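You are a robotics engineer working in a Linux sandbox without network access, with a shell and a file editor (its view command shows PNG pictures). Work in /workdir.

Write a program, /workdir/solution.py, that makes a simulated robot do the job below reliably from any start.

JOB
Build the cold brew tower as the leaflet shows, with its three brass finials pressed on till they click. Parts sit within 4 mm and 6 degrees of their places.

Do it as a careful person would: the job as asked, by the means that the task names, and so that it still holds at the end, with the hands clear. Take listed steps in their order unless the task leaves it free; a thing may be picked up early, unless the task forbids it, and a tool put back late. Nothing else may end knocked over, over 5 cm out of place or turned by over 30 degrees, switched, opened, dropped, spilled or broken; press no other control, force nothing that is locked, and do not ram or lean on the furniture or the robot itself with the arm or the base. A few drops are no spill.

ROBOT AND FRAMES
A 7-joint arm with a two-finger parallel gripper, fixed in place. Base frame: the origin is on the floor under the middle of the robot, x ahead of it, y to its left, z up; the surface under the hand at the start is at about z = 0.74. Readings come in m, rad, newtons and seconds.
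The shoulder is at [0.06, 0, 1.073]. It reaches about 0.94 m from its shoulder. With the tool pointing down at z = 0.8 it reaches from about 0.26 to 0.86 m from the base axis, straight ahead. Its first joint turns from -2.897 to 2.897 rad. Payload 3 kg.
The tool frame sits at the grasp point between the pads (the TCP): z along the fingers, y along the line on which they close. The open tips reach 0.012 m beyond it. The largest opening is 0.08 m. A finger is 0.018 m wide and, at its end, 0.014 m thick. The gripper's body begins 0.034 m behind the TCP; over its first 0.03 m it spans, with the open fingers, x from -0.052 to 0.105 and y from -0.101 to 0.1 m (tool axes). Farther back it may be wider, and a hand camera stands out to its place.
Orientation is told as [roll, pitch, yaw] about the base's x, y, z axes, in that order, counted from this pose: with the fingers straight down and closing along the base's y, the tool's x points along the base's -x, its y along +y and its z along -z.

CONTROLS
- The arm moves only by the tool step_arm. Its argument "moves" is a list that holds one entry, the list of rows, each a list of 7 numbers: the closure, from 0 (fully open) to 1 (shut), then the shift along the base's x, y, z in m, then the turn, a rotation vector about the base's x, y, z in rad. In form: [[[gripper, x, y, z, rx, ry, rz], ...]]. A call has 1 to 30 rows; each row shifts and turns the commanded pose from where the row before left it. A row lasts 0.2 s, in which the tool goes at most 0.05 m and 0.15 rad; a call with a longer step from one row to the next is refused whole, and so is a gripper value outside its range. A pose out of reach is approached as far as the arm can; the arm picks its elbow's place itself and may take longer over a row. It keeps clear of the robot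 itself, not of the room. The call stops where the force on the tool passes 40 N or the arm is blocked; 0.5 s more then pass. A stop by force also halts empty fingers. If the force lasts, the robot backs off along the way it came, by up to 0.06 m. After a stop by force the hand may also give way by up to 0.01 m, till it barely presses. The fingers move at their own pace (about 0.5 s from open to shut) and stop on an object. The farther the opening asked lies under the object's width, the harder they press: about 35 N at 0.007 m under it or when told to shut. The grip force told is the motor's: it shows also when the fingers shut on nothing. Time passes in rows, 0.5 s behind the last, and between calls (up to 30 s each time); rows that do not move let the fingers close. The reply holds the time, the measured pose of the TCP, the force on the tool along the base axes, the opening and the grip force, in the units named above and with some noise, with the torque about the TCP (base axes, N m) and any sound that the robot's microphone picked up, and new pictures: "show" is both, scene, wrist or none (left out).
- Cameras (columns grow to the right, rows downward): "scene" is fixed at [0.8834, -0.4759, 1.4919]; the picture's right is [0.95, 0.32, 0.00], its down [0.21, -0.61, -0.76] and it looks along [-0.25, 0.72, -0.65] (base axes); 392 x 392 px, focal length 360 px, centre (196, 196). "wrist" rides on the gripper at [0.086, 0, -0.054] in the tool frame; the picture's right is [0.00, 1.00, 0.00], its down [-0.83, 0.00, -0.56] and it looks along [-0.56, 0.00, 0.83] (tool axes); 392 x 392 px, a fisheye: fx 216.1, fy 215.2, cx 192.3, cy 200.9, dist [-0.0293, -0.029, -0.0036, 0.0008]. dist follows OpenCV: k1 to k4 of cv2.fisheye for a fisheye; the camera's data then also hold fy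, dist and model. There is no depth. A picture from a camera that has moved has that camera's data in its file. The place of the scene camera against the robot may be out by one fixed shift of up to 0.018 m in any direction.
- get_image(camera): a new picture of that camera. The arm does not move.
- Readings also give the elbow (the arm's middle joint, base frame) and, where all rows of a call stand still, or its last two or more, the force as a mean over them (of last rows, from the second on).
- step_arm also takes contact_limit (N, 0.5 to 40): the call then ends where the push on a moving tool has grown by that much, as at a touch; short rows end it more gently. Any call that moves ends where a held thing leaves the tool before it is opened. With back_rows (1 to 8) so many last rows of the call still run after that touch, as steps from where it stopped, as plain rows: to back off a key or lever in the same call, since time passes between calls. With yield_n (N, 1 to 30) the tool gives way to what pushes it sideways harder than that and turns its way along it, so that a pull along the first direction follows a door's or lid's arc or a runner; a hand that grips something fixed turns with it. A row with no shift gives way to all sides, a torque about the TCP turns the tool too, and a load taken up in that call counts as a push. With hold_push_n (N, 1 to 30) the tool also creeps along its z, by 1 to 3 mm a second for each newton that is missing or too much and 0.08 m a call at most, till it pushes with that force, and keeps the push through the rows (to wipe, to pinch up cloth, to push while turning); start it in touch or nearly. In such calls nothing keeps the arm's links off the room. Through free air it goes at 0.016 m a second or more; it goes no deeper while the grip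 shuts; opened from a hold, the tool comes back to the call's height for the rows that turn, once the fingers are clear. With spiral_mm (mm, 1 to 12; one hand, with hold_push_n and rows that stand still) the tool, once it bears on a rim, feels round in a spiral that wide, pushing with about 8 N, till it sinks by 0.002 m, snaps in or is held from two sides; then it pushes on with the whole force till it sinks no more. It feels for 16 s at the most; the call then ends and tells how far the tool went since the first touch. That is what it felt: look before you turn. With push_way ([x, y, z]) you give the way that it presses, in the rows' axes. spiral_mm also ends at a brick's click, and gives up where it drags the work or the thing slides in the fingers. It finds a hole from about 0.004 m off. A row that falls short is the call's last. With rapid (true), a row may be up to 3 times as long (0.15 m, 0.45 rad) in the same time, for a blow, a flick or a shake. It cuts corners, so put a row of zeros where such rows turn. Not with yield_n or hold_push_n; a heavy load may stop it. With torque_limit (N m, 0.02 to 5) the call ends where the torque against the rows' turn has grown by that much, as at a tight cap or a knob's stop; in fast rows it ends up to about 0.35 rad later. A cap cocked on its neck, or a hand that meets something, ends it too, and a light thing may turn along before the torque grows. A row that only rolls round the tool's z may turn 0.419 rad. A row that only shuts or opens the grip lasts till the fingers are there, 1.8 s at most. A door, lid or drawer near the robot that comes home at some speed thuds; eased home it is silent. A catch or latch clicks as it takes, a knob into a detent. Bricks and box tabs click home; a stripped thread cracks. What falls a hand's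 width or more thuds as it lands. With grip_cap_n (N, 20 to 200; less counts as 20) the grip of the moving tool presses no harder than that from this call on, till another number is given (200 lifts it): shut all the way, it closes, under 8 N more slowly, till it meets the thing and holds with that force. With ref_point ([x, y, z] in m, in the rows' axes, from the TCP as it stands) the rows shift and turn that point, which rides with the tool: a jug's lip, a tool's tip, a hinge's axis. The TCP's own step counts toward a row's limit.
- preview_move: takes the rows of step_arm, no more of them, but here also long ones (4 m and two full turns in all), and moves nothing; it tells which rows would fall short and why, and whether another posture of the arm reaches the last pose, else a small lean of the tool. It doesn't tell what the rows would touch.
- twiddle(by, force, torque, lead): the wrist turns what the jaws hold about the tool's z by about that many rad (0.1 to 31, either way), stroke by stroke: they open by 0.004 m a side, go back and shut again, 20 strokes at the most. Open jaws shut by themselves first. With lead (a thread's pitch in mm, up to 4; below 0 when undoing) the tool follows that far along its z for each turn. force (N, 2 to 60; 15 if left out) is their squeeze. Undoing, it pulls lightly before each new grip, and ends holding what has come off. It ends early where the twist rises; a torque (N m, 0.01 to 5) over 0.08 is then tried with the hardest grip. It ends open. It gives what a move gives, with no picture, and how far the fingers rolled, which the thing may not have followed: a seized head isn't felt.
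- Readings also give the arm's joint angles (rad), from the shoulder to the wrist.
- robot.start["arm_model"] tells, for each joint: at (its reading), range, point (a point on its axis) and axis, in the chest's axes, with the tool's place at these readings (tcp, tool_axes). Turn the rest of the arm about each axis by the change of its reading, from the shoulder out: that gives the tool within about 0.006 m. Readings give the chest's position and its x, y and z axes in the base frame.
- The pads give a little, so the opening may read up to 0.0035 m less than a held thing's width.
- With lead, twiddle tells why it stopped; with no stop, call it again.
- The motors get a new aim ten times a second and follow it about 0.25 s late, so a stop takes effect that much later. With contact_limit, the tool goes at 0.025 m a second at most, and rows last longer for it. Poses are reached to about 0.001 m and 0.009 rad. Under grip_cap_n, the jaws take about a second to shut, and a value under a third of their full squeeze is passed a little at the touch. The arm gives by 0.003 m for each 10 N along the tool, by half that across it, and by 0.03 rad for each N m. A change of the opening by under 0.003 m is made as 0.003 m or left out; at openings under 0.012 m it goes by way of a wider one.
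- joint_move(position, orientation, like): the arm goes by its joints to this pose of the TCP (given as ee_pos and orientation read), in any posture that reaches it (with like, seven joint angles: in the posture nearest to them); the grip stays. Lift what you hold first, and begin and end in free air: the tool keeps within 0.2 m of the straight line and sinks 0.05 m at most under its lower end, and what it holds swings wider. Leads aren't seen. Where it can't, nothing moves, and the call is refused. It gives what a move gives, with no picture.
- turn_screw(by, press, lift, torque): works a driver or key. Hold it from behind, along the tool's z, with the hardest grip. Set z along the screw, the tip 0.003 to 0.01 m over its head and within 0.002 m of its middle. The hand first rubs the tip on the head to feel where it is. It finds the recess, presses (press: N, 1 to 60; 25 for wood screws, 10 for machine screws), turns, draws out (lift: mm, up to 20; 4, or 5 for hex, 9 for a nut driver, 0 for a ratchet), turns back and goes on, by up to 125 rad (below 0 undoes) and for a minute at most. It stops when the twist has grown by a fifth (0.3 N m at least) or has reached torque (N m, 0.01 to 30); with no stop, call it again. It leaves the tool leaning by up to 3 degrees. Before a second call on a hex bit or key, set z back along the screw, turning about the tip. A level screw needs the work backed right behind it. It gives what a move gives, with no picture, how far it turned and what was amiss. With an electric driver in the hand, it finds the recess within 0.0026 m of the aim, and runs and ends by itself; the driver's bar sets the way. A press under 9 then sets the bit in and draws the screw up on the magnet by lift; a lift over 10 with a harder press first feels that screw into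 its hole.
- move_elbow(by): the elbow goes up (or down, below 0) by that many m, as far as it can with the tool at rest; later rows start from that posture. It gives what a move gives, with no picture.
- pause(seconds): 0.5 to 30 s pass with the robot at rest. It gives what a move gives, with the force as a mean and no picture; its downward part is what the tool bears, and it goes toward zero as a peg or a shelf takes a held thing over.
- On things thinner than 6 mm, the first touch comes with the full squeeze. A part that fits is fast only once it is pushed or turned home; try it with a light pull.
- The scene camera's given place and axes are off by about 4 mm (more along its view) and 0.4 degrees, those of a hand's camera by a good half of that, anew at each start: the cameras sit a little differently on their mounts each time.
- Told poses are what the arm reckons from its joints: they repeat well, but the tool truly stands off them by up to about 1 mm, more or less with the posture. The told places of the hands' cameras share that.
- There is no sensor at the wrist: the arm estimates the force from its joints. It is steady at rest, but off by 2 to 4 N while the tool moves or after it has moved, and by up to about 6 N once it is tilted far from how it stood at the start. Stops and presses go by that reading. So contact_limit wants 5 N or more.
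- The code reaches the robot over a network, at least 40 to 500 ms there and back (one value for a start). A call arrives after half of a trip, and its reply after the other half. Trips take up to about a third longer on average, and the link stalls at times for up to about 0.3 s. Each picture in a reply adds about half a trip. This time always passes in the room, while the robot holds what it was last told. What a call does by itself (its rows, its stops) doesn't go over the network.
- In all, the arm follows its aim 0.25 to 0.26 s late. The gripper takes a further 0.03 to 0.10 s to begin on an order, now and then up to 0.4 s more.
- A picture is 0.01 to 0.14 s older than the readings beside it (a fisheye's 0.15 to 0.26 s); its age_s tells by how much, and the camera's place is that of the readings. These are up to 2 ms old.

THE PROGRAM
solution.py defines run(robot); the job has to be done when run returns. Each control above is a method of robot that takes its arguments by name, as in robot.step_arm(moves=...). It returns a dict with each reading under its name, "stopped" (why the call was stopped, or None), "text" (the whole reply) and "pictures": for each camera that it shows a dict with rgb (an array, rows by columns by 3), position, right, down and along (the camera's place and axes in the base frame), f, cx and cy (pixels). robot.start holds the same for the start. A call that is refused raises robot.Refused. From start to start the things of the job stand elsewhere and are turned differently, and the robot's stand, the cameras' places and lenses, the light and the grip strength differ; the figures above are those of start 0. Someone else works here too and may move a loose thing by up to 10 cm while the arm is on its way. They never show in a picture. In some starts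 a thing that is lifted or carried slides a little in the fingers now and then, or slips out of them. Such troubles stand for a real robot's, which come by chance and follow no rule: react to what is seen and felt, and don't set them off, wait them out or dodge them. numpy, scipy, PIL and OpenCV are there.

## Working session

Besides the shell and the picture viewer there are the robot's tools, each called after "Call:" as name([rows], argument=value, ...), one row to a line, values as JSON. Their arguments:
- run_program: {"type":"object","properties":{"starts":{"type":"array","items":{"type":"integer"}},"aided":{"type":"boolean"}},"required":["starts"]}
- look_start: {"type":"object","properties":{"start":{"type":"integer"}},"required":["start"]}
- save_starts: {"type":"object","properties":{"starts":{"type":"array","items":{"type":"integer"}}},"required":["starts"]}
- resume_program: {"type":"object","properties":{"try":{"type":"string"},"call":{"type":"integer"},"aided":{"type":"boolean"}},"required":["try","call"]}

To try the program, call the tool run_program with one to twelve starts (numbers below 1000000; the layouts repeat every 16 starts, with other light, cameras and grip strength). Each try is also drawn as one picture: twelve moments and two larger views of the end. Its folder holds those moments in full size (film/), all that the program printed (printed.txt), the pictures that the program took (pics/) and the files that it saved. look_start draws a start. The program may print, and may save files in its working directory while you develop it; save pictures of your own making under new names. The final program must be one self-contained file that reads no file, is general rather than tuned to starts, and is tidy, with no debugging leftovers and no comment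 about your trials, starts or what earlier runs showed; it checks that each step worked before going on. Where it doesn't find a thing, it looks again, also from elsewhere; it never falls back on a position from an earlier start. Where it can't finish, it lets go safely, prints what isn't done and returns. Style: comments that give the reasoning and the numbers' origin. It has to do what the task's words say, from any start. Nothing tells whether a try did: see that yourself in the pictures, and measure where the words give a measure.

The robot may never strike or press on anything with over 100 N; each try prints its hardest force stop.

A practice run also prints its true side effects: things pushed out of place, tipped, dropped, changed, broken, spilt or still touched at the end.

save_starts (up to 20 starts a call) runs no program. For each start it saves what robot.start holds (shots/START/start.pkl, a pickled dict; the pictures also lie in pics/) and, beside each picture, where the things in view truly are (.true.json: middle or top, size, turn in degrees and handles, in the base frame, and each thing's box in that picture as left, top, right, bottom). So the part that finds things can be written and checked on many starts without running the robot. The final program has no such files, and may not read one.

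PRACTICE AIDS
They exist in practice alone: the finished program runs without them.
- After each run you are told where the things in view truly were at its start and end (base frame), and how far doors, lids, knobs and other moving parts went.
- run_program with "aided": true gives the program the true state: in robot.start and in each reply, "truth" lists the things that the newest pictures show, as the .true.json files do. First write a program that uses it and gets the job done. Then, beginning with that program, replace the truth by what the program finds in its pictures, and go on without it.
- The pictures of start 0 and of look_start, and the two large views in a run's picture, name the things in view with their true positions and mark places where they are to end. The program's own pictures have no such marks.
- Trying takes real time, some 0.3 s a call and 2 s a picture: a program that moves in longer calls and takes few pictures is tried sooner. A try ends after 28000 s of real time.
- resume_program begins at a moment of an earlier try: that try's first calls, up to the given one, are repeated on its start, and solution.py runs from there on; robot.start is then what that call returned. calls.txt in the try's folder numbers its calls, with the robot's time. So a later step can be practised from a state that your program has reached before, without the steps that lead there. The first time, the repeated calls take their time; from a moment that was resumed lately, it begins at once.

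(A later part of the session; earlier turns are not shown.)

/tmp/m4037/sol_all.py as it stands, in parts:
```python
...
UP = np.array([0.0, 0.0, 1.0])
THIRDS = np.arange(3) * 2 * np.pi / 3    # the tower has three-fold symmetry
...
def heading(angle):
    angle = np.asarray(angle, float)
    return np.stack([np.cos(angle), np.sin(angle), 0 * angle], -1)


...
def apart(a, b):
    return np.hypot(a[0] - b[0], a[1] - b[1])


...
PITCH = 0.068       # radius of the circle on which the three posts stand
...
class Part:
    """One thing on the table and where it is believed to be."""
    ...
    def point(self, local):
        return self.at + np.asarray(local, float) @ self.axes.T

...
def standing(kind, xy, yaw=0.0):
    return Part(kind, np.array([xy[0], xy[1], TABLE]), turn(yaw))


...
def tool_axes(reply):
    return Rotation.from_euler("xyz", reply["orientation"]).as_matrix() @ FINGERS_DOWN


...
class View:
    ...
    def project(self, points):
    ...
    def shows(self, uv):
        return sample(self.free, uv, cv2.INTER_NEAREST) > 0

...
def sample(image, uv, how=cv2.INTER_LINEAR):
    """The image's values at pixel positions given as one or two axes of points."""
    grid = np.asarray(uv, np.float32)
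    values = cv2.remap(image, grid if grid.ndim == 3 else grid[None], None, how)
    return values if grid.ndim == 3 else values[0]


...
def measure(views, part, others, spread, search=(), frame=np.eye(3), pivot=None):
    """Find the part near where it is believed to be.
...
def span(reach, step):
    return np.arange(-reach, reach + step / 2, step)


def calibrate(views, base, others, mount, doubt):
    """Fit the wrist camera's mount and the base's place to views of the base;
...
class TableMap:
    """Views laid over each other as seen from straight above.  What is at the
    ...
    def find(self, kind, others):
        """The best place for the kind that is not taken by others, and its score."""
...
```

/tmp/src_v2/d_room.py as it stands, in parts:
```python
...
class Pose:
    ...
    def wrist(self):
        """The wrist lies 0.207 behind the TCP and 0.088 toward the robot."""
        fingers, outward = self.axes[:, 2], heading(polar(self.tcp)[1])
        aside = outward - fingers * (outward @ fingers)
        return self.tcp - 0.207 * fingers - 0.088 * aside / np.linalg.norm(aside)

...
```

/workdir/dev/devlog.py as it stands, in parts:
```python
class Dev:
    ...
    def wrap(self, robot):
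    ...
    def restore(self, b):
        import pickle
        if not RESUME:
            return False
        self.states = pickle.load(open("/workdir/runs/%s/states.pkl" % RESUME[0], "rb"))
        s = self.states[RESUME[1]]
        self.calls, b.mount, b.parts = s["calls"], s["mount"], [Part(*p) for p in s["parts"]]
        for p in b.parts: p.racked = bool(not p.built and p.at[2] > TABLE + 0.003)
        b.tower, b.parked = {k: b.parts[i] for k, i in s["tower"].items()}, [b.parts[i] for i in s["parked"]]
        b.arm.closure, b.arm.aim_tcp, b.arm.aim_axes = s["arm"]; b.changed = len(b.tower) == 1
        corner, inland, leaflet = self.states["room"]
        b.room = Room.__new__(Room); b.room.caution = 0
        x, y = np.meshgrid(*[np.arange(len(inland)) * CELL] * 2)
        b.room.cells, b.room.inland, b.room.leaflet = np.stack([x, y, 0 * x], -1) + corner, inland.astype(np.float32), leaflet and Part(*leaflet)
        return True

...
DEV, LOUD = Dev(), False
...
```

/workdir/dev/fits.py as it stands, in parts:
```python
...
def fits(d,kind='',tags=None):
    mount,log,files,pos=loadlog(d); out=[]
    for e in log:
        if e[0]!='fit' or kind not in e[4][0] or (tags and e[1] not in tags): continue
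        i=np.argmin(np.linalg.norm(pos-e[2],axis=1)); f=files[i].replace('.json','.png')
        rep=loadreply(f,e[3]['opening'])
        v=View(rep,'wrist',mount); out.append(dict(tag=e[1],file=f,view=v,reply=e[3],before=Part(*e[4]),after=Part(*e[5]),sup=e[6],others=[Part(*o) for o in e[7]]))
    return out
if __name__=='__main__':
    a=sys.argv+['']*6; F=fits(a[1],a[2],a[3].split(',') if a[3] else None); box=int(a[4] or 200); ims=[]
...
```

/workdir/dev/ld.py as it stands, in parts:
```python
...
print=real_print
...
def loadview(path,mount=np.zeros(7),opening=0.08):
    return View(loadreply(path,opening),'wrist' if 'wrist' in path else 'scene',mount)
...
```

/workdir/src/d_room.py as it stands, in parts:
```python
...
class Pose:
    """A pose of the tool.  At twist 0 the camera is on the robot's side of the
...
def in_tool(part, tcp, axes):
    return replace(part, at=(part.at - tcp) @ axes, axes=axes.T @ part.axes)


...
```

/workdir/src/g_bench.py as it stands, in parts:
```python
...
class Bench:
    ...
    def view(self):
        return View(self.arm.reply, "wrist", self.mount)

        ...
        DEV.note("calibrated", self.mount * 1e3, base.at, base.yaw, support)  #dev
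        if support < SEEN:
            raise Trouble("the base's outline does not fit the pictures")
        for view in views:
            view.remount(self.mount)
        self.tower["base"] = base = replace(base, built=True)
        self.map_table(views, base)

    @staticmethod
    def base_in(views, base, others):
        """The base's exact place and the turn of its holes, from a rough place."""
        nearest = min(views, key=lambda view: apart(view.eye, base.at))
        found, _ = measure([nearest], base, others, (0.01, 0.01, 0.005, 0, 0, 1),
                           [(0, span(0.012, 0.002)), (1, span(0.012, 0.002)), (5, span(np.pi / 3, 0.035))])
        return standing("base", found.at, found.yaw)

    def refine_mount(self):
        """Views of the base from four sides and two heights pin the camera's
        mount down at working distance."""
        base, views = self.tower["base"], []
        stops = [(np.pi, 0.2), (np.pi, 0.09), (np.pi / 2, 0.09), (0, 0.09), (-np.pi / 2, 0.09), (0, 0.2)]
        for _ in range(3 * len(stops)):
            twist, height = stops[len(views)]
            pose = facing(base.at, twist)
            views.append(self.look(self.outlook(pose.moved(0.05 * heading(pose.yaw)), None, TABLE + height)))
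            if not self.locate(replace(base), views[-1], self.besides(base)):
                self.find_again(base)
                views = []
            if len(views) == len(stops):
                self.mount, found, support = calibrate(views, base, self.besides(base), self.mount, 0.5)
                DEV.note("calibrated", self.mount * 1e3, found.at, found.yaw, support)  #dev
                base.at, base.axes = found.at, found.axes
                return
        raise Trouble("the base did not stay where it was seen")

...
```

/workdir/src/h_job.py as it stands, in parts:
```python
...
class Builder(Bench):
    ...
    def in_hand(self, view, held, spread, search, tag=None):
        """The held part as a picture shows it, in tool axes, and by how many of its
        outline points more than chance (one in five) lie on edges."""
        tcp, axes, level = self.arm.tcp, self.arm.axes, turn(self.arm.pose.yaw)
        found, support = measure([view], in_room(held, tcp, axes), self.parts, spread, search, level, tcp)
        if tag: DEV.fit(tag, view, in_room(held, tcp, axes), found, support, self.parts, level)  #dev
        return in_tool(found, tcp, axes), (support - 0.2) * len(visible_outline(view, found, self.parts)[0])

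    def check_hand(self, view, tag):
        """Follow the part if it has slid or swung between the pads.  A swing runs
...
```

Call:
run_program(starts=[46,47])

```text
start 46: the program ran to its end; ended at 1124 s after 589 calls; force stops 0; side effects: tower low0 is still touched; picture: runs/024_start46/film.png
truly, at the start (base frame, m): round tower base middle [0.485, 0.369, 0.753], turned -46.0 degrees; long walnut post middle [0.41, 0.713, 0.829], turned -57.0 degrees; short beech post middle [0.381, 0.665, 0.825], turned -57.0 degrees; long walnut post middle [0.437, 0.67, 0.829], turned -57.0 degrees; short beech post middle [0.408, 0.622, 0.825], turned -57.0 degrees; long walnut post middle [0.464, 0.628, 0.829], turned -57.0 degrees; short beech post middle [0.435, 0.58, 0.825], turned -57.0 degrees; three-armed shelf middle [0.321, 0.513, 0.746], turned -134.0 degrees; three-armed shelf middle [0.195, 0.732, 0.746], turned 39.0 degrees; cork coaster middle [0.493, 0.148, 0.748], turned 60.0 degrees; straight glass carafe middle [0.576, 0.219, 0.776], turned 113.0 degrees; white drip lid middle [0.677, -0.048, 0.748], turned 84.0 degrees; short grounds glass middle [0.733, 0.425, 0.768], turned 154.0 degrees; stemmed steel filter middle [0.66, 0.078, 0.78], turned 11.0 degrees; red shower lid middle [0.773, 0.206, 0.748], turned 164.0 degrees; tall water glass middle [0.628, 0.47, 0.777], turned 140.0 degrees
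truly, at the end (base frame, m): round tower base middle [0.485, 0.369, 0.753], turned -46.0 degrees; long walnut post middle [0.548, 0.371, 0.858], turned -107.0 degrees; short beech post middle [0.381, 0.665, 0.825], turned -57.0 degrees; long walnut post middle [0.437, 0.671, 0.829], turned -72.0 degrees; short beech post middle [0.408, 0.622, 0.825], turned -57.0 degrees; long walnut post middle [0.464, 0.629, 0.829], turned -63.0 degrees; short beech post middle [0.435, 0.58, 0.825], turned -57.0 degrees; three-armed shelf middle [0.321, 0.513, 0.746], turned -134.0 degrees; three-armed shelf middle [0.195, 0.732, 0.746], turned 39.0 degrees; cork coaster middle [0.493, 0.148, 0.748], turned 60.0 degrees; straight glass carafe middle [0.576, 0.219, 0.776], turned 113.0 degrees; white drip lid middle [0.677, -0.048, 0.748], turned 84.0 degrees; short grounds glass middle [0.733, 0.425, 0.768], turned 154.0 degrees; stemmed steel filter middle [0.66, 0.078, 0.78], turned 11.0 degrees; red shower lid middle [0.773, 0.206, 0.748], turned 164.0 degrees; tall water glass middle [0.785, 0.008, 0.778], turned 101.0 degrees
.5]
  768 SLID walnut post touch [20.879  0.085  2.112] [22, 25, 26, 38]
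  768   !! peck walnut post 1 14.7307
  782   !! pushed [ 5.773  4.163 15.982] [-0.6, 0.2, 9.4]
  783   !! peck walnut post 1 15.9832
  796   !! pushed [-2.885 -1.544 15.582] [-1.4, 0.2, 8.7]
  797   !! peck walnut post 1 15.5814
walnut post 1: the walnut post does not come to rest in its place
  812 SLID walnut post hand [19.553 -0.627 -4.03 ] [10, 35, 10, 64]
  866   !! pushed [ 0.552  0.342 16.001] [-0.9, 0.5, 8.9]
  867   !! peck walnut post 1 16.0013
  881   !! pushed [ 1.314  0.762 16.001] [1.3, 0.9, 10.2]
  882   !! peck walnut post 1 15.9983
  893   !! pushed [ 1.679  1.527 16.003] [0.1, 0.3, 9.8]
  894   !! peck walnut post 1 16.0028
  905   !! pushed [ 0.318  0.346 15.902] [0.9, -0.2, 10.5]
  906   !! peck walnut post 1 15.9023
  918   !! pushed [ 1.563  1.883 16.002] [-0.2, -1.0, 8.9]
  919   !! peck walnut post 1 16.0021
  931   !! pushed [ 0.917 -0.299 16.004] [0.1, 0.8, 7.7]
  932 SLID walnut post touch [7.79  0.002 0.154] [58, 58, 52, 59]
  932   !! peck walnut post 1 15.858
  946   !! pushed [ 0.225  0.932 15.571] [-1.4, 0.7, 9.4]
  948   !! peck walnut post 1 15.5696
  959   !! pushed [ 2.058  0.935 15.574] [-0.8, 0.1, 10.2]
  960   !! peck walnut post 1 15.572
  972   !! pushed [ 2.686  2.086 15.467] [-1.2, -1.1, 9.4]
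  974   !! peck walnut post 1 15.467
  987   !! pushed [-0.91  -0.25  15.574] [-0.7, 0.1, 9.7]
  988   !! peck walnut post 1 15.5734
 1005   !! pushed [ 1.005  2.617 15.566] [-1.3, -0.4, 9.8]
 1006   !! peck walnut post 1 15.5661
 1019   !! pushed [ 1.257 -1.141 15.366] [-0.7, 0.4, 9.8]
 1020 SLID walnut post touch [ 7.655 -0.243 -1.528] [18, 52, 16, 57]
 1020   !! peck walnut post 1 16.4643
 1036   !! pushed [-1.189  1.312 16.464] [-0.8, 0.6, 9.1]
 1038   !! peck walnut post 1 16.4631
 1050   !! pushed [ 2.186 -0.192 16.461] [-0.4, 0.7, 10.8]
 1051   !! peck walnut post 1 16.4615
 1072   !! pushed [ 3.493  1.64  16.562] [-0.4, -0.2, 9.3]
 1073   !! peck walnut post 1 16.5639
 1088   !! pushed [-1.41  -0.9   16.462] [-0.3, -0.4, 9.0]
 1089   !! peck walnut post 1 16.4615
 1108   !! pushed [ 4.995  3.458 16.562] [-1.4, -1.4, 10.0]
 1109   !! peck walnut post 1 16.5602
 1120   !! pushed [-2.913 -1.961 16.262] [-0.5, 0.6, 10.3]
 1121   !! peck walnut post 1 16.2615
walnut post 1: the walnut post does not come to rest in its place
walnut post 1: no room for the hand at the walnut post's place
Not finished: the walnut post 1 is not in place
built 1 clicks 0

start 47: the program ran to its end; ended at 1364 s after 770 calls; force stops 0; side effects: tower low2 is still touched; picture: runs/024_start47/film.png
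truly, at the start (base frame, m): round tower base middle [0.438, 0.368, 0.753], turned -45.0 degrees; long walnut post middle [0.413, 0.789, 0.829], turned -79.0 degrees; short beech post middle [0.369, 0.755, 0.825], turned -79.0 degrees; long walnut post middle [0.423, 0.74, 0.829], turned -79.0 degrees; short beech post middle [0.378, 0.706, 0.825], turned -79.0 degrees; long walnut post middle [0.432, 0.691, 0.829], turned -79.0 degrees; short beech post middle [0.388, 0.657, 0.825], turned -79.0 degrees; three-armed shelf middle [0.195, 0.401, 0.746], turned -58.0 degrees; three-armed shelf middle [0.108, 0.684, 0.746], turned 11.0 degrees; cork coaster middle [0.59, 0.011, 0.748], turned -46.0 degrees; straight glass carafe middle [0.56, 0.468, 0.776], turned -23.0 degrees; white drip lid middle [0.751, 0.291, 0.748], turned -126.0 degrees; short grounds glass middle [0.602, 0.131, 0.768], turned 50.0 degrees; stemmed steel filter middle [0.675, 0.319, 0.78], turned -37.0 degrees; red shower lid middle [0.752, 0.096, 0.748], turned -62.0 degrees; tall water glass middle [0.8, 0.206, 0.777], turned 69.0 degrees
truly, at the end (base frame, m): round tower base middle [0.439, 0.368, 0.753], turned -45.0 degrees; long walnut post middle [0.413, 0.789, 0.829], turned -79.0 degrees; short beech post middle [0.369, 0.755, 0.825], turned -79.0 degrees; long walnut post middle [0.423, 0.74, 0.829], turned -79.0 degrees; short beech post middle [0.378, 0.706, 0.825], turned -79.0 degrees; long walnut post middle [0.502, 0.362, 0.858], turned -107.0 degrees; short beech post middle [0.388, 0.657, 0.825], turned -79.0 degrees; three-armed shelf middle [0.195, 0.401, 0.746], turned -58.0 degrees; three-armed shelf middle [0.108, 0.684, 0.746], turned 11.0 degrees; cork coaster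 middle [0.59, 0.011, 0.748], turned -46.0 degrees; straight glass carafe middle [0.56, 0.468, 0.776], turned -23.0 degrees; white drip lid middle [0.751, 0.291, 0.748], turned -126.0 degrees; short grounds glass middle [0.602, 0.131, 0.768], turned 50.0 degrees; stemmed steel filter middle [0.675, 0.319, 0.78], turned -37.0 degrees; red shower lid middle [0.752, 0.096, 0.748], turned -62.0 degrees; tall water glass middle [0.8, 0.206, 0.777], turned 69.0 degrees
] [2.8, -1.8, 8.9]
 1062   !! peck walnut post 1 16.7243
 1076   !! pushed [-3.455 -2.656 16.625] [0.9, -0.7, 10.0]
 1077   !! peck walnut post 1 16.6254
walnut post 1: the walnut post does not come to rest in its place
 1091 SLID walnut post hand [ 8.293 -0.042 -0.56 ] [26, 54, 23, 77]
 1126 SLID walnut post hand [ 0.031  0.136 -2.222] [53, 53, 54, 43]
 1138 SLID walnut post touch [-0.031  0.093  2.222] [54, 54, 53, 43]
 1138   !! peck walnut post 1 15.6009
 1149   !! pushed [ 2.7   -0.236 15.504] [2.1, -1.9, 9.4]
 1150   !! peck walnut post 1 15.5056
 1165   !! pushed [ 1.65   1.019 15.401] [1.8, -1.5, 9.2]
 1166 SLID walnut post touch [ 0.151  0.306 -1.829] [52, 52, 52, 50]
 1166   !! peck walnut post 1 17.2296
 1176   !! pushed [ 0.229 -0.25  17.53 ] [1.7, -1.1, 10.3]
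 1176   !! peck walnut post 1 17.5296
 1186   !! pushed [ 1.083  2.138 17.331] [2.2, -2.1, 9.9]
 1188   !! peck walnut post 1 17.3311
 1200   !! pushed [ 0.658 -0.133 17.431] [1.4, -1.2, 9.3]
 1202   !! peck walnut post 1 17.4311
 1205 SLID walnut post hand [-0.021  0.145  0.546] [48, 51, 51, 48]
 1214   !! pushed [-0.171  1.335 16.886] [2.9, -1.6, 10.5]
 1215   !! peck walnut post 1 16.8882
 1226   !! pushed [ 1.681  0.319 16.787] [1.4, -0.3, 9.3]
 1227 SLID walnut post touch [ 3.875  0.088 -0.499] [47, 49, 50, 50]
 1227   !! peck walnut post 1 17.2677
 1237   !! pushed [ 2.285  1.324 17.136] [1.9, -1.1, 9.5]
 1238   !! peck walnut post 1 17.136
 1254   !! pushed [-0.276 -0.548 17.036] [1.5, -3.1, 11.3]
 1255   !! peck walnut post 1 17.235
 1265   !! pushed [ 0.705  2.993 17.336] [2.3, -1.1, 9.5]
 1266   !! peck walnut post 1 17.3365
 1280   !! pushed [ 1.051 -1.3   16.84 ] [2.1, -3.0, 8.3]
 1281   !! peck walnut post 1 16.8403
 1291   !! pushed [-0.838  1.321 17.036] [2.3, -1.6, 8.8]
 1292   !! peck walnut post 1 17.036
 1305   !! pushed [ 2.116 -0.029 17.437] [2.3, -2.4, 9.5]
 1306   !! peck walnut post 1 17.0375
 1316   !! pushed [ 3.377  2.734 17.136] [1.6, -1.8, 9.5]
 1317   !! peck walnut post 1 17.1369
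 1330   !! pushed [-1.31  -1.305 16.841] [0.0, -1.8, 9.2]
 1331   !! peck walnut post 1 17.0423
 1335 SLID walnut post hand [ 9.161 -0.003  0.195] [34, 43, 32, 49]
 1346   !! pushed [ 4.374  3.519 16.669] [1.8, -1.5, 9.4]
 1347   !! peck walnut post 1 16.5704
 1360   !! pushed [-2.915 -2.825 16.269] [2.6, -2.0, 9.1]
 1361   !! peck walnut post 1 16.1699
walnut post 1: the walnut post does not come to rest in its place
Not finished: the walnut post 1 is not in place
built 1 clicks 0
```

```bash
cd /workdir; cut -c1-170 runs/024_start46/notes.txt | head -120
```

```text
   59 calibrated [ 1.873  0.134 -5.894  0.918  2.192  1.119 -0.94 ] [0.485 0.369 0.74 ] 0.0679 0.6174
   59 found rack [0.429 0.635 0.74 ] 0.78
   59 rack 1 0.1867
   59 rack -1 0.5725
   59 found shelf [0.207 0.719 0.74 ] 0.99
   59 found shelf [0.309 0.525 0.74 ] 0.99
   59 found red lid [0.771 0.207 0.74 ] 1.0
   59 found blue lid [0.821 0.139 0.74 ] 0.99
   59 found coaster [0.491 0.149 0.74 ] 0.98
   59 found white lid [ 0.677 -0.047  0.74 ] 1.0
   59 found grounds glass [0.733 0.427 0.74 ] 1.66
   59 found water glass [0.627 0.471 0.74 ] 0.65
   59 found carafe [0.575 0.219 0.74 ] 1.53
   59 found filter [0.659 0.079 0.74 ] 0.98
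   59 found finial [0.415 0.263 0.74 ] 0.95
   59 found finial [0.675 0.253 0.74 ] 0.95
   59 found finial [0.351 0.247 0.74 ] 0.91
   82   locate base          sup 0.65 d [ 0.   0.1 -0.2] [ 0. -0. 25.]
   85   locate base          sup 0.71 d [ 0.5 -0.  -0.2] [-0.  0. -7.]
   92   locate base          sup 0.76 d [-0.3 -0.1  0. ] [ 0. -0. 12.]
   96 elbow 0.0359 0.0008 [-0.001 -0.014  0.     0.002 -0.002 -0.014 -0.002] [ 0.299  0.019 -0.1  ] None
   99   locate base          sup 0.75 d [-0.1  0.6 -0. ] [ 0. -0.  1.]
  104 elbow 0.0413 0.0009 [ 0.006 -0.019 -0.005  0.005  0.009 -0.016 -0.005] [ 0.104  0.152 -0.3  ] None
  107   locate base          sup 0.69 d [ 0.3  0.4 -0.1] [ 0. -0. 21.]
  114   locate base          sup 0.68 d [-0.   0.3 -0.2] [ 0. -0.  1.]
  114 calibrated [ 1.21   0.215 -5.912  0.71   0.757  0.081 -1.124] [0.485 0.369 0.74 ] 0.0744 0.703
  114 === walnut post 1 (call 29)
  114 === park water glass
  114 plan water glass r 0.74 twist 0.00 pitch 0.00
  126   locate water glass   sup 0.66 d [ 0.6 -0.9  0.5] [0. 0. 0.]
  126   beside grounds glass sup 0.67 d [ 0.6 -1.2  0.2] [0. 0. 0.]
  133 gripped water glass 0.0568 23.1 servo 0.4
  133   ref    water glass   sup 0.74 d [-0.1  0.8  0.8] [-0. -1.  0.]
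  147   hand   water glass   sup 0.00 d [0.  0.9 0. ] [0. 0. 0.] pts [216, 216, 213, 209]
  149 miss [-0.623 -0.015  2.4  ]
  151 down stopped in row 6:  [0.108 0.087 0.   ] [-1.0, 0.6, 2.6]
  152   touch  water glass   sup 0.00 d [ 0.  -0.2  0. ] [0. 0. 0.] pts [223, 223, 219, 212]
  158   placed water glass   sup 0.67 d [-0.8 -0.4  0.5] [ 0. -1.  0.]
  158   free   water glass   sup 0.67 d [-0.3 -0.2  0.4] [ 2. -5.  0.]
  158 plan walnut post r 0.77 twist 0.35 pitch 0.00
  174 elbow 0.0322 0.0035 [-0.018 -0.021  0.03  -0.006 -0.023 -0.014  0.01 ] [-0.658  0.078 -0.3  ] None
  178   locate walnut post   sup 0.69 d [ 1.7  1.8 -0.1] [0. 0. 0.]
  178   beside shelf         sup 0.87 d [-1.   0.5 -0.1] [ 0.  0. 21.]
  185 gripped walnut post 0.0184 23.0 servo 0.9
  185   ref    walnut post   sup 0.66 d [ 0.6 -0.3 -0.3] [-0. -1. -0.]
  199   hand   walnut post   sup 0.00 d [0.  1.5 0.9] [ 0. -0. -0.] pts [57, 57, 65, 59]
  199 SLID walnut post hand [-0.014  1.503 -0.9  ] [57, 57, 65, 59]
  199   hover  base          sup 0.71 d [ 0.2  0.  -0.1] [ 0.  0. -1.]
  206 miss [-0.11   0.301 18.205] servo 1.8 0.4 0.6 0.3
  207 down stopped in row 3:  [ 0.09   0.301 16.605] [0.9, -0.2, 0.9]
  210   !! pushed [ 1.198  1.257 16.606] [0.0, -0.7, 9.4]
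  211   touch  walnut post   sup 0.00 d [-0.  -0.2  0. ] [0. 0. 0.] pts [51, 62, 57, 52]
  211   !! peck walnut post 1 16.6085
  215   hand   walnut post   sup 0.00 d [-0.   0.2 -0.9] [-0.  0.  0.] pts [60, 60, 57, 59]
  215 SLID walnut post hand [0.014 0.233 0.9  ] [60, 60, 57, 59]
  215   hover  base          sup 0.68 d [-0.1 -0.1 -0.2] [0. 0. 3.]
  223 miss [-0.262 -0.168 19.011] servo 1.0 0.4 0.4 0.4 0.3
  225 down stopped in row 5:  [ 0.638  0.032 15.811] [-0.6, 1.1, 1.6]
  228   !! pushed [ 1.544  0.891 15.509] [-0.7, 0.3, 10.8]
  229   touch  walnut post   sup 0.00 d [-0.1 -0.1  1. ] [0. 0. 0.] pts [57, 57, 60, 49]
  229 SLID walnut post touch [ 0.075 -0.117 -0.976] [57, 57, 60, 49]
  229   !! peck walnut post 1 16.4849
  233   hand   walnut post   sup 0.00 d [ 0.   0.3 -0. ] [0. 0. 0.] pts [42, 54, 45, 47]
  233   hover  base          sup 0.69 d [ 0.   0.3 -0.2] [-0. -0. -2.]
  236 miss [-0.089  0.25  19.081] servo 0.7 0.3
  238 down stopped in row 5:  [ 0.522  0.638 16.78 ] [-0.6, 0.1, 2.5]
  241   !! pushed [ 1.428  1.294 16.581] [-0.9, -0.2, 9.2]
  242   touch  walnut post   sup 0.00 d [-0.  -0.4  0. ] [0. 0. 0.] pts [40, 61, 46, 47]
  242   !! peck walnut post 1 16.5813
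  246   hand   walnut post   sup 0.00 d [-0.  -0.2  0. ] [0. 0. 0.] pts [42, 61, 53, 59]
  246   hover  base          sup 0.71 d [ 0.1 -0.3 -0.1] [ -0.   0. -14.]
  258 miss [-0.027  0.253 18.786] servo 0.5 0.4 0.5 0.5 0.5 0.4
  259 down stopped in row 5:  [-0.649 -0.747 16.688] [-0.3, 0.5, 2.1]
  262   !! pushed [ 0.367  0.221 16.584] [-0.5, 0.5, 8.1]
  263   touch  walnut post   sup 0.00 d [-0.   0.4  0. ] [0. 0. 0.] pts [35, 49, 30, 46]
  263   !! peck walnut post 1 16.5839
  267   hand   walnut post   sup 0.00 d [ 0. -0.  0.] [0. 0. 0.] pts [33, 44, 38, 34]
  267   hover  base          sup 0.69 d [-0.1  0.2 -0.3] [-0. -0.  7.]
  269 miss [ 0.125 -0.261 18.981] servo 0.3
  271 down stopped in row 6:  [ 0.812  1.132 16.681] [-0.1, -0.8, 2.1]
  274   !! pushed [ 2.026  2.342 16.482] [-0.8, -0.7, 10.3]
  275   touch  walnut post   sup 0.00 d [ 0.  -0.1  0. ] [0. 0. 0.] pts [28, 46, 33, 28]
  275   !! peck walnut post 1 16.382
  279   hand   walnut post   sup 0.00 d [-0.   0.2  0. ] [0. 0. 0.] pts [27, 48, 45, 39]
  279   hover  base          sup 0.69 d [ 0.1 -0.1 -0.2] [ 0. -0. -5.]
  281 miss [ 0.05   0.168 18.489] servo 0.2
  283 down stopped in row 6:  [-0.037 -0.625 16.589] [0.6, 0.5, 1.1]
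  286   !! pushed [ 1.908  0.703 16.383] [0.4, 0.2, 9.0]
  287   touch  walnut post   sup 0.00 d [-8.  -0.5  0.1] [ 0. 62.  0.] pts [41, 41, 41, 42]
  287 SLID walnut post touch [ 7.952 -0.464 -0.177] [41, 41, 41, 42]
  287   !! peck walnut post 1 16.4733
  291   hand   walnut post   sup 0.00 d [ 0.   0.2 -0. ] [0. 0. 0.] pts [44, 56, 46, 47]
  291   hover  base          sup 0.72 d [-0.1 -0.  -0.1] [ 0.  0. -7.]
  298 miss [ 0.182 -0.177 18.474] servo 1.0 0.7 0.9 0.3
  300 down stopped in row 6:  [-0.448  0.872 16.374] [-0.2, 0.6, 1.2]
  302   !! pushed [ 0.143  1.278 16.274] [-0.9, -0.4, 9.1]
  303   touch  walnut post   sup 0.00 d [ 0.  0. -0.] [0. 0. 0.] pts [39, 46, 16, 32]
  303   !! peck walnut post 1 16.2752
  307   hand   walnut post   sup 0.00 d [ 0.  -0.1  0. ] [0. 0. 0.] pts [38, 49, 44, 48]
  307   hover  base          sup 0.72 d [-0. -0. -0.] [-0.  0.  5.]
  314 miss [-0.005 -0.02  18.479] servo 0.4 0.5 0.7 0.0
  316 down stopped in row 6:  [ 1.124 -0.269 16.379] [-0.1, 0.8, 1.7]
  319   !! pushed [ 2.136  0.444 16.377] [-0.9, 0.0, 9.4]
  320   touch  walnut post   sup 0.00 d [8.1 0.  0.9] [  0. -62.  -0.] pts [38, 41, 43, 36]
  320 SLID walnut post touch [-8.162  0.035 -0.344] [38, 41, 43, 36]
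  320   !! peck walnut post 1 17.1503
  324   hand   walnut post   sup 0.00 d [ 0.   0.3 -0. ] [0. 0. 0.] pts [7, 47, 26, 45]
  324   hover  base          sup 0.68 d [ 0.2  0.1 -0.2] [ 0.  0. 12.]
  331 miss [ 0.179 -0.106 19.301] servo 1.0 0.8 0.4 0.2
  333 down stopped in row 6:  [ 1.713  0.682 16.701] [0.6, 0.2, 1.4]
  335   !! pushed [ 2.219  1.437 16.6  ] [0.5, 0.3, 9.3]
  336   touch  walnut post   sup 0.00 d [-0. -0.  0.] [0. 0. 0.] pts [14, 41, 11, 29]
  336   !! peck walnut post 1 16.6008
  340   hand   walnut post   sup 0.00 d [-0.  0. -0.] [0. 0. 0.] pts [7, 46, 9, 31]
  340   hover  base          sup 0.69 d [-0.  -0.2 -0.4] [ 0. -0.  4.]
  343 miss [ 0.207  0.18  18.501] servo 0.3
  345 down stopped in row 6:  [-0.725 -0.906 16.601] [-0.4, 0.2, 2.8]
  347   !! pushed [-0.423 -0.452 16.501] [-0.2, 0.0, 9.4]
  348   touch  walnut post   sup 0.00 d [ 0.  -0.1  0. ] [0. 0. 0.] pts [14, 37, 12, 23]
  348   !! peck walnut post 1 16.5009
```

```bash
cd /workdir && cut -c1-170 runs/024_start47/notes.txt | sed -n 18,80p
```

```text
   80   locate base          sup 0.63 d [ 0.1 -0.5 -0.4] [ 0.  0. 10.]
   83   locate base          sup 0.72 d [ 0.1 -0.2 -0.2] [ 0.  0. -2.]
   89   locate base          sup 0.75 d [-0.6  0.2 -0.3] [-0.  0. -0.]
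   95   locate base          sup 0.73 d [-0.1  0.6 -0.3] [ -0.   0. -11.]
  100 elbow 0.0623 0.0061 [ 0.051 -0.047 -0.047  0.007  0.033 -0.028 -0.022] [ 0.341  0.277 -0.6  ] None
  103   locate base          sup 0.70 d [ 0.9  0.4 -0.7] [-0.  0. -4.]
  110   locate base          sup 0.66 d [-0.   0.6 -0.4] [0. 0. 4.]
  110 calibrated [-0.774  2.88  -2.363  6.658 -0.743 -1.826 -1.146] [0.438 0.37  0.74 ] -0.0487 0.6841
  110 === walnut post 1 (call 28)
  110 === park blue lid
  110 plan blue lid r 0.69 twist -0.52 pitch 0.00
  124   locate blue lid      sup 0.71 d [ 0.9  1.1 -0.2] [0. 0. 0.]
  124   beside white lid     sup 0.92 d [-0.9 -1.   0.2] [0. 0. 0.]
  124   beside filter        sup 0.92 d [-0.7 -0.5  0.6] [0. 0. 0.]
  132 gripped blue lid 0.0569 32.1 servo 1.1 0.1
  132   ref    blue lid      sup 0.71 d [-0.2  0.4  0.4] [ 0. -3. -0.]
  140 elbow 0.0313 0.0016 [ 0.01  -0.009 -0.012 -0.008  0.009  0.004 -0.003] [0.319 0.158 0.175] None
  146   hand   blue lid      sup 0.00 d [-0.   0.4  0. ] [0. 0. 0.] pts [75, 75, 70, 61]
  148 miss [-0.472  0.37   2.001]
  150 down stopped in row 6:  [ 0.528  0.07  -0.099] [1.1, -2.0, -0.1]
  151   touch  blue lid      sup 0.00 d [-0.  -0.1 -0. ] [0. 0. 0.] pts [81, 82, 77, 70]
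  156   placed blue lid      sup 0.70 d [ 0.1 -0.2 -0. ] [0. 0. 0.]
  156   free   blue lid      sup 0.73 d [ 0.2 -0.1 -0. ] [18.  3.  0.]
  156 plan walnut post r 0.79 twist 0.00 pitch 0.00
  174 elbow 0.026 0.0015 [-0.005 -0.031  0.012  0.011 -0.012 -0.025  0.009] [-0.181 -0.17   0.1  ] None
  177   locate walnut post   sup 0.70 d [-1.2  0.3  0.1] [0. 0. 0.]
  183 gripped walnut post 0.0183 31.6 servo 0.2
  183   ref    walnut post   sup 0.61 d [ 0.2  0.3 -0.2] [-0. -0.  0.]
  196   hand   walnut post   sup 0.00 d [-0.   0.1  0. ] [0. 0. 0.] pts [62, 62, 56, 49]
  196   hover  base          sup 0.70 d [ 0.1 -0.1 -0.1] [ 0.  0. 10.]
  201 miss [-0.326 -0.077 18.402] servo 0.4 0.5 0.3
  203 down stopped in row 6:  [-0.227  0.24  16.002] [1.1, -2.0, -0.2]
  206   !! pushed [ 1.175  1.055 16.102] [1.6, -2.7, 9.0]
  207   touch  walnut post   sup 0.00 d [-0.   0.1  0. ] [0. 0. 0.] pts [48, 48, 46, 36]
  207   !! peck walnut post 1 16.1028
  211   hand   walnut post   sup 0.00 d [ 0.   0.2 -0. ] [0. 0. 0.] pts [58, 57, 54, 46]
  211   hover  base          sup 0.70 d [-0.1  0.3 -0.1] [-0.  0. -4.]
  221 miss [ 0.296  0.023 19.   ] servo 0.7 1.1 0.9 0.8 0.6 0.4
  224 down stopped in row 7:  [ 0.296 -0.177 16.   ] [0.4, -0.2, -0.5]
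  226   !! pushed [ 0.897  0.705 15.9  ] [0.4, 0.2, 9.9]
  227   touch  walnut post   sup 0.00 d [-0.  -0.2  0. ] [0. 0. 0.] pts [47, 46, 44, 46]
  227   !! peck walnut post 1 15.9013
  231   hand   walnut post   sup 0.00 d [-0.1 -0.   1.5] [-0.  0.  0.] pts [47, 47, 50, 50]
  231 SLID walnut post hand [ 0.142 -0.031 -1.478] [47, 47, 50, 50]
  231   hover  base          sup 0.72 d [-0.  -0.2  0.1] [ 0. -0.  6.]
  233 miss [ 0.101 -0.073 19.079] servo 0.1
  235 down stopped in row 5:  [ 0.916  0.634 17.479] [0.5, 0.2, 0.0]
  237   !! pushed [ 2.3    1.587 17.383] [0.1, -1.4, 9.4]
  238   touch  walnut post   sup 0.00 d [-0.  0.  0.] [0. 0. 0.] pts [45, 50, 47, 45]
  238   !! peck walnut post 1 17.3833
  242   hand   walnut post   sup 0.00 d [-5.9 -0.1 -0.6] [-0. 41. -0.] pts [41, 52, 49, 53]
  242 SLID walnut post hand [ 5.922 -0.093  0.539] [41, 52, 49, 53]
  242   hover  base          sup 0.71 d [-0.1 -0.2  0.1] [0. 0. 0.]
  245 miss [-0.294 -0.009 19.324] servo 0.4 0.3
  247 down stopped in row 6:  [-0.89  -0.28  16.724] [2.6, -1.8, 0.3]
  250   !! pushed [ 0.744  0.614 16.622] [3.2, -1.4, 9.6]
  251   touch  walnut post   sup 0.00 d [-0.   0.1  0. ] [0. 0. 0.] pts [35, 61, 33, 47]
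  251   !! peck walnut post 1 16.622
  254   hand   walnut post   sup 0.00 d [-0.  -0.1  0. ] [0. 0. 0.] pts [35, 64, 40, 57]
  254   hover  base          sup 0.69 d [-0.2  0.1  0.9] [ 0. -0. -3.]
  259 miss [ 0.155  0.286 18.622] servo 0.5 0.7 0.3
  261 down stopped in row 5:  [ 0.308  1.474 16.422] [0.6, -1.2, 0.8]
  264   !! pushed [ 1.227  1.538 16.621] [0.3, -1.0, 9.1]
```

```bash
cd /workdir && python3 dev/fits.py runs/024_start46 base locate,hover 300 0:9:3 && ls runs/024_start46/pics | head -30; cat dev/t4.py 2>/dev/null | head -40; ls dev
```

```text
3
000_scene.json
000_scene.png
000_wrist.json
000_wrist.png
001_wrist.json
001_wrist.png
003_wrist.json
003_wrist.png
004_wrist.json
004_wrist.png
006_wrist.json
006_wrist.png
007_wrist.json
007_wrist.png
009_wrist.json
009_wrist.png
010_wrist.json
010_wrist.png
012_wrist.json
012_wrist.png
013_wrist.json
013_wrist.png
015_wrist.json
015_wrist.png
018_wrist.json
018_wrist.png
019_wrist.json
019_wrist.png
021_wrist.json
021_wrist.png
from ld import *
import time
class FakeRobot: start={'opening':.08,'ee_pos':[.15,.48,1.07],'orientation':[0,0,0]}
S.DEV.note=lambda *a: print('   ',*a) if a[0]=='rack' else None
for d in sorted(glob.glob('runs/009*'))[int(sys.argv[1]):int(sys.argv[2])]:
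    B=Builder(FakeRobot); m=np.load(d+'/mount7.npy'); base=pickle.load(open(d+'/found.pkl','rb'))[0][0]; base.built=True
    V=[loadview(f,m) for f in sorted(glob.glob(f'{d}/pics/*wrist.png'))]
    B.map_table(V,base); B.tower['base']=base
    T=json.load(open(d+'/log.json'))['truth']
    print(d[-7:],'post err',[round(1e3*min(apart(p.at,t['centre']) for t in T if NAMES.get(t['name'])==p.kind),1) for p in B.parts if 'post' in p.kind])
    pickle.dump(([(p.kind,p.at,p.axes,p.built) for p in B.parts],B.room.cells.astype(np.float32),B.room.inland,(B.room.leaflet.at,B.room.leaflet.axes)),open(d+'/world.pkl','wb'))
base.py
build.py
calall.py
col.py
devlog.py
dims.py
dims2.py
e1.py
fits.py
fk.py
geo.py
ld.py
mont.py
null.py
orth.py
stats.py
t1.py
t2.py
t3.py
t4.py
t5.py
t6.py
```

View /tmp/f.png

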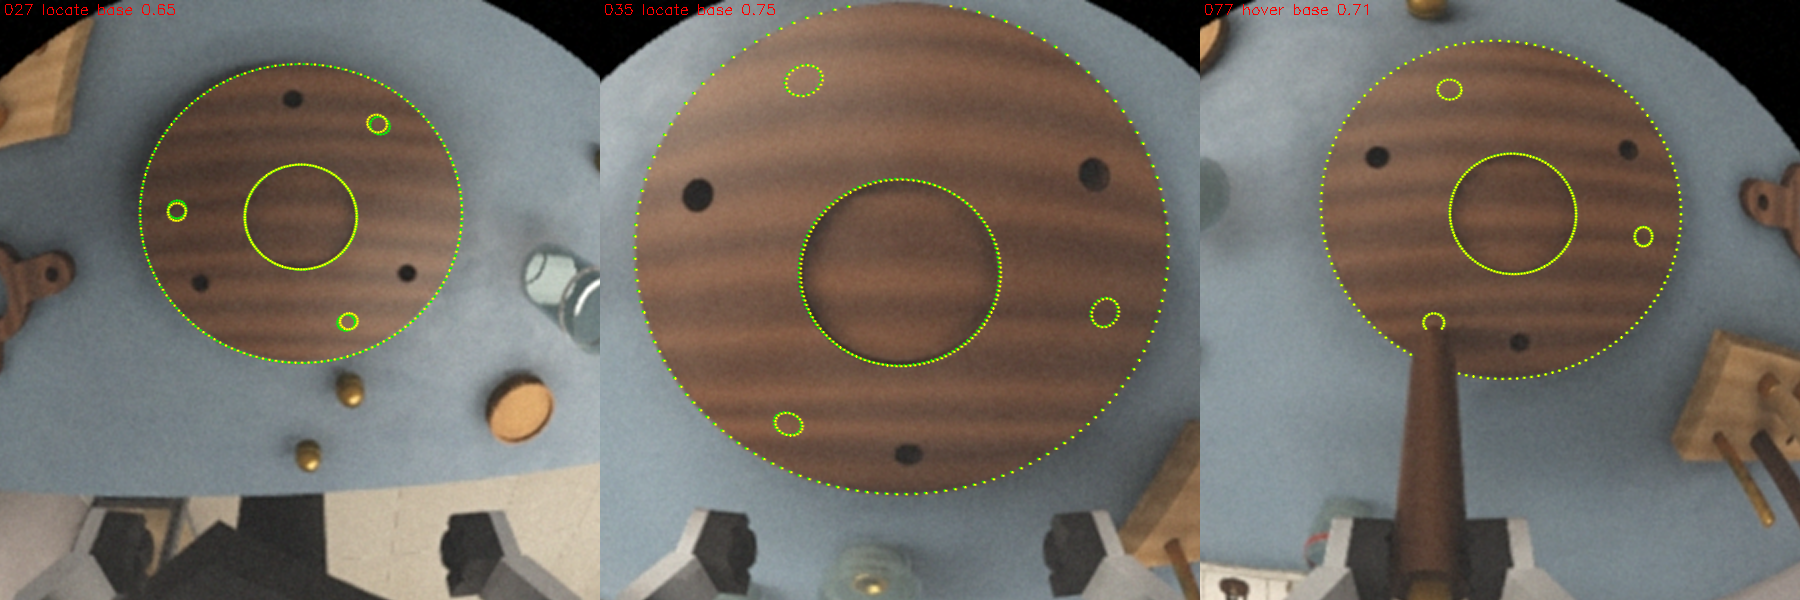

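```bash
cd /workdir && python3 - <<'E'
import re
p='src/g_bench.py'; s=open(p).read()
a=s.index('    @staticmethod\n    def base_in'); b=s.index('    def refine_mount')
s=s[:a]+'''    @staticmethod
    def base_in(views, base, others):
        """The base's exact place, from a rough one, and the turn at which three
        spots on the pitch circle are darker than the wood round them."""
        nearest = min(views, key=lambda view: apart(view.eye, base.at))
        found, _ = measure([nearest], base, others, (0.01, 0.01, 0.01, 0, 0, 0),
                           [(0, span(0.012, 0.002)), (1, span(0.012, 0.002)), (2, span(0.008, 0.004))])
        red = np.log(nearest.rgb[..., 0] + 6)
        spots = cv2.GaussianBlur(red, (0, 0), 1.5) - cv2.GaussianBlur(red, (0, 0), 5)
        yaws = span(np.pi / 3, 0.01)
        holes = found.point(heading(yaws[:, None] + THIRDS) * PITCH + 0.026 * UP)
        return standing("base", found.at, found.yaw + yaws[sample(spots, nearest.project(holes)).sum(1).argmin()])

'''+s[b:]
open(p,'w').write(s)
E
cat > dev/t7.py <<'E'
"""base_in + calibrate on the saved surveys"""
from ld import *
TR={'024_start46':(.485,.369,-46),'024_start47':(.438,.368,-45)}
for d in sorted(glob.glob('runs/009*')+glob.glob('runs/02[34]*')):
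    V=[loadview(f) for f in sorted(glob.glob(d+'/pics/*wrist.png'))[1:16 if '009' not in d else 11]]
    if os.path.exists(d+'/log.json'):
        t=[t for t in json.load(open(d+'/log.json'))['truth'] if 'base' in t['name']][0]; T=(*t['centre'][:2],[v for k,v in t.items() if 'yaw' in k or 'turn' in k][0])
    elif d[5:] in TR: T=TR[d[5:]]
    else:
        p=pickle.load(open(d+'/states.pkl','rb'))['walnut post 1']['parts'][0]; p=Part(*p); T=(*p.at[:2],np.degrees(p.yaw)-90)
    base,_=TableMap(V,np.array(T),0.2).find('base',[])
    middle=base.point([[0,0,.026]]); near=[v for v in V if apart(v.eye,base.at)<.27 and v.shows(v.project(middle))[0]]
    b=Bench.base_in(near,base,[]); m,c,sup=calibrate(near,b,[],np.zeros(7),1.)
    print(d[5:],len(near),'err',(b.at[:2]-T[:2])*1e3,'%.1f'%np.degrees(wrap(b.yaw-np.radians(T[2]+90),THIRDS[1])),(c.at[:2]-T[:2])*1e3,'%.1f sup %.2f'%(np.degrees(wrap(c.yaw-np.radians(T[2]+90),THIRDS[1])),sup),m*1e3)
E
python3 dev/t7.py
```

```text
009_start16 4 err [ 0.364 -1.192] 0.5 [-3.627  3.633] 1.0 sup 0.71 [ 6.4    0.575 -3.941 -0.812 -2.491  5.884 -1.872]
009_start17 6 err [-0.465 -2.044] -0.1 [-0.698  0.816] -0.1 sup 0.67 [ 1.814  1.033 -0.662  2.692 -1.697 -0.215 -0.681]
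009_start19 3 err [-0.871  0.723] -0.2 [ 1.376 -0.066] -0.1 sup 0.76 [-1.718  3.397 -3.083  0.747 -0.543  3.718  0.659]
009_start21 4 err [ 1.465 -0.351] -0.1 [-2.642  1.018] -0.0 sup 0.65 [ 3.185 -1.573 -0.736  1.339 -2.879 -2.075 -0.525]
009_start22 5 err [-1.164  0.028] -0.1 [ 0.268 -0.112] -0.1 sup 0.75 [ 0.166 -0.023  1.013  1.85   3.212  3.932 -0.702]
009_start23 4 err [-3.358 -3.745] -0.1 [-0.385  1.491] -0.3 sup 0.65 [ 1.679  4.365  0.366  4.713 -4.729 -0.132 -0.448]
009_start24 3 err [-0.72  -0.167] 0.1 [0.055 0.064] -0.3 sup 0.75 [-0.022  1.02  -0.636  1.328  0.668  0.553  0.324]
009_start25 3 err [ 0.01  -3.394] 0.3 [4.002 0.594] -0.3 sup 0.69 [ 3.016  3.799  1.207  4.822  7.351 -1.724  1.286]
009_start26 5 err [ 1.591 -0.798] -1.0 [ 0.764 -1.574] -0.7 sup 0.72 [ 1.453 -0.106 -2.041  0.081  5.261  3.654 -0.927]
009_start27 6 err [-4.874 -3.084] -0.2 [ 0.706 -0.834] -0.3 sup 0.76 [-0.956  3.664  2.079  6.02   1.552 -2.191 -0.378]
009_start28 5 err [ 0.975 -1.516] -0.0 [-0.935  0.432] -0.2 sup 0.72 [ 2.071  2.212 -6.814  5.788  1.831 -4.362 -1.565]
009_start29 4 err [ 0.606 -0.109] -0.1 [-1.923  1.964] 0.1 sup 0.66 [ 2.806  0.189 -2.198 -0.147 -3.698  1.342 -1.046]
023_start32 5 err [ 0.027 -1.644] -0.5 [-0.114 -0.202] -0.0 sup 0.72 [-0.165  0.571 -1.82   3.017 -7.419  1.703  1.114]
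023_start33 5 err [-2.473 -0.743] -0.5 [ 0.094 -0.253] -0.1 sup 0.69 [-0.26   2.026  1.839 -1.545 -0.577  4.546  1.403]
023_start34 7 err [-0.143 -4.713] -0.0 [0.435 0.21 ] -0.1 sup 0.75 [ 3.619  2.87   0.066  2.042 -0.704 -0.255 -0.41 ]
023_start35 4 err [1.961 1.329] -0.2 [ 0.292 -0.12 ] -0.0 sup 0.74 [-0.674 -3.085  0.636 -0.415 -1.471 -3.757  0.621]
024_start46 5 err [3.083 0.916] -0.3 [ 0.044 -0.243] -0.1 sup 0.73 [ 1.842  0.088 -5.968  1.046  2.048  1.067 -0.888]
024_start47 6 err [-2.073 -1.119] -0.1 [0.055 1.369] 0.0 sup 0.73 [-0.353  2.942 -1.914  6.474 -0.854 -1.711 -1.091]
```

```bash
cd /workdir
cat > dev/t8.py <<'E'
"""t8.py RUN... : replay check_hand on the logged in-hand pictures"""
from fits import *
class FakeArm:
    pass
def replay(d,kinds=None,show=False):
    F=fits(d,'',['ref','hand','touch']); B=Builder.__new__(Builder); B.arm=A=FakeArm(); out=[]; seen=set()
    S.DEV.fit=lambda *a,**k:None
    for f in F:
        k=f['before'].kind
        if kinds and k not in kinds: continue
        if f['file'] in seen: continue
        seen.add(f['file'])
        r=f['reply']; A.tcp=np.array(r['ee_pos']); A.axes=tool_axes(r); A.pose=Pose(A.tcp,r['orientation'][2],r['orientation'][1]); B.parts=f['others']
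        if f['tag']=='ref':
            B.held=in_tool(f['before'],A.tcp,A.axes); B.first_seen,pts=B.in_hand(f['view'],B.held,(0.001,0.001,0.0007,0,0.005,0),())
            B.held.at[1]=B.first_seen.at[1]=0; B.last_seen=B.first_seen; out.append([k,f['file'][-13:-10],'ref %.0f'%pts])
        else:
            res=[]; S.DEV.hand=lambda tag,b,v,fits,found: res.append([round(x[0]) for x in fits])
            B.check_hand(f['view'],'hand'); dd=(B.last_seen.at-B.first_seen.at)*1e3
            out[-1].append('%s:%s%s'%(f['file'][-13:-10],res[0],' MOVED(%.1f,%.1f)'%(dd[0],dd[2]) if np.hypot(dd[0],dd[2])>.01 else ''))
    return out
if __name__=='__main__':
    kinds=sys.argv[1].split(',') if sys.argv[1]!='all' else None
    for d in sys.argv[2:]:
        for o in replay(d,kinds):
            if kinds or any('MOVED' in x for x in o): print(d[-7:],*o[:9])
E
python3 dev/t8.py filter,needle runs/022_start24 runs/023_start3[2-5] 2>&1 | cut -c1-260; python3 dev/fits.py runs/023_start32 needle ref,hand,placed 160
```

```text
start24 needle 443 ref 29 446:[24, 24, 20, 19] 449:[24, 24, 20, 23] 456:[14, 14, 10, 3]
start32 filter 039 ref 85 043:[82, 82, 78, 70] 047:[83, 83, 80, 72]
start32 filter 218 ref 80 222:[62, 62, 58, 53] 225:[64, 63, 57, 53] 228:[10, 8, 5, -2]
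start32 needle 407 ref 32 411:[38, 38, 38, 36] 416:[37, 37, 31, 22] 420:[17, 16, 15, 7]
start33 filter 223 ref 69 226:[13, 13, 51, 23] MOVED(-0.1,16.0) 231:[8, 20, 12, 4] MOVED(-0.1,16.0) 233:[14, 39, 23, 35] MOVED(-0.1,16.0) 238:[10, 15, 9, 18] MOVED(10.2,4.3) 241:[11, 18, 16, -3] MOVED(10.2,4.3) 244:[1, 3, 1, -2] MOVED(10.2,4.3)
start34 filter 230 ref 81 233:[71, 71, 65, 57] 238:[75, 75, 72, 64] 241:[14, 14, 11, 3]
start35 filter 206 ref 84 210:[72, 72, 66, 63] 213:[62, 63, 57, 54] 219:[12, 11, 7, -2]
start35 needle 406 ref 25 409:[25, 25, 21, 33] MOVED(-10.4,-0.6) 413:[30, 34, 23, 32] MOVED(-10.4,-0.6) 417:[24, 32, 19, 15] MOVED(-10.4,-0.6) 420:[24, 35, 21, 30] MOVED(-10.4,-0.6) 424:[22, 32, 18, 17] MOVED(-10.4,-0.6) 427:[29, 35, 24, 25] MOVED(-10.4,-0.6)
4
```

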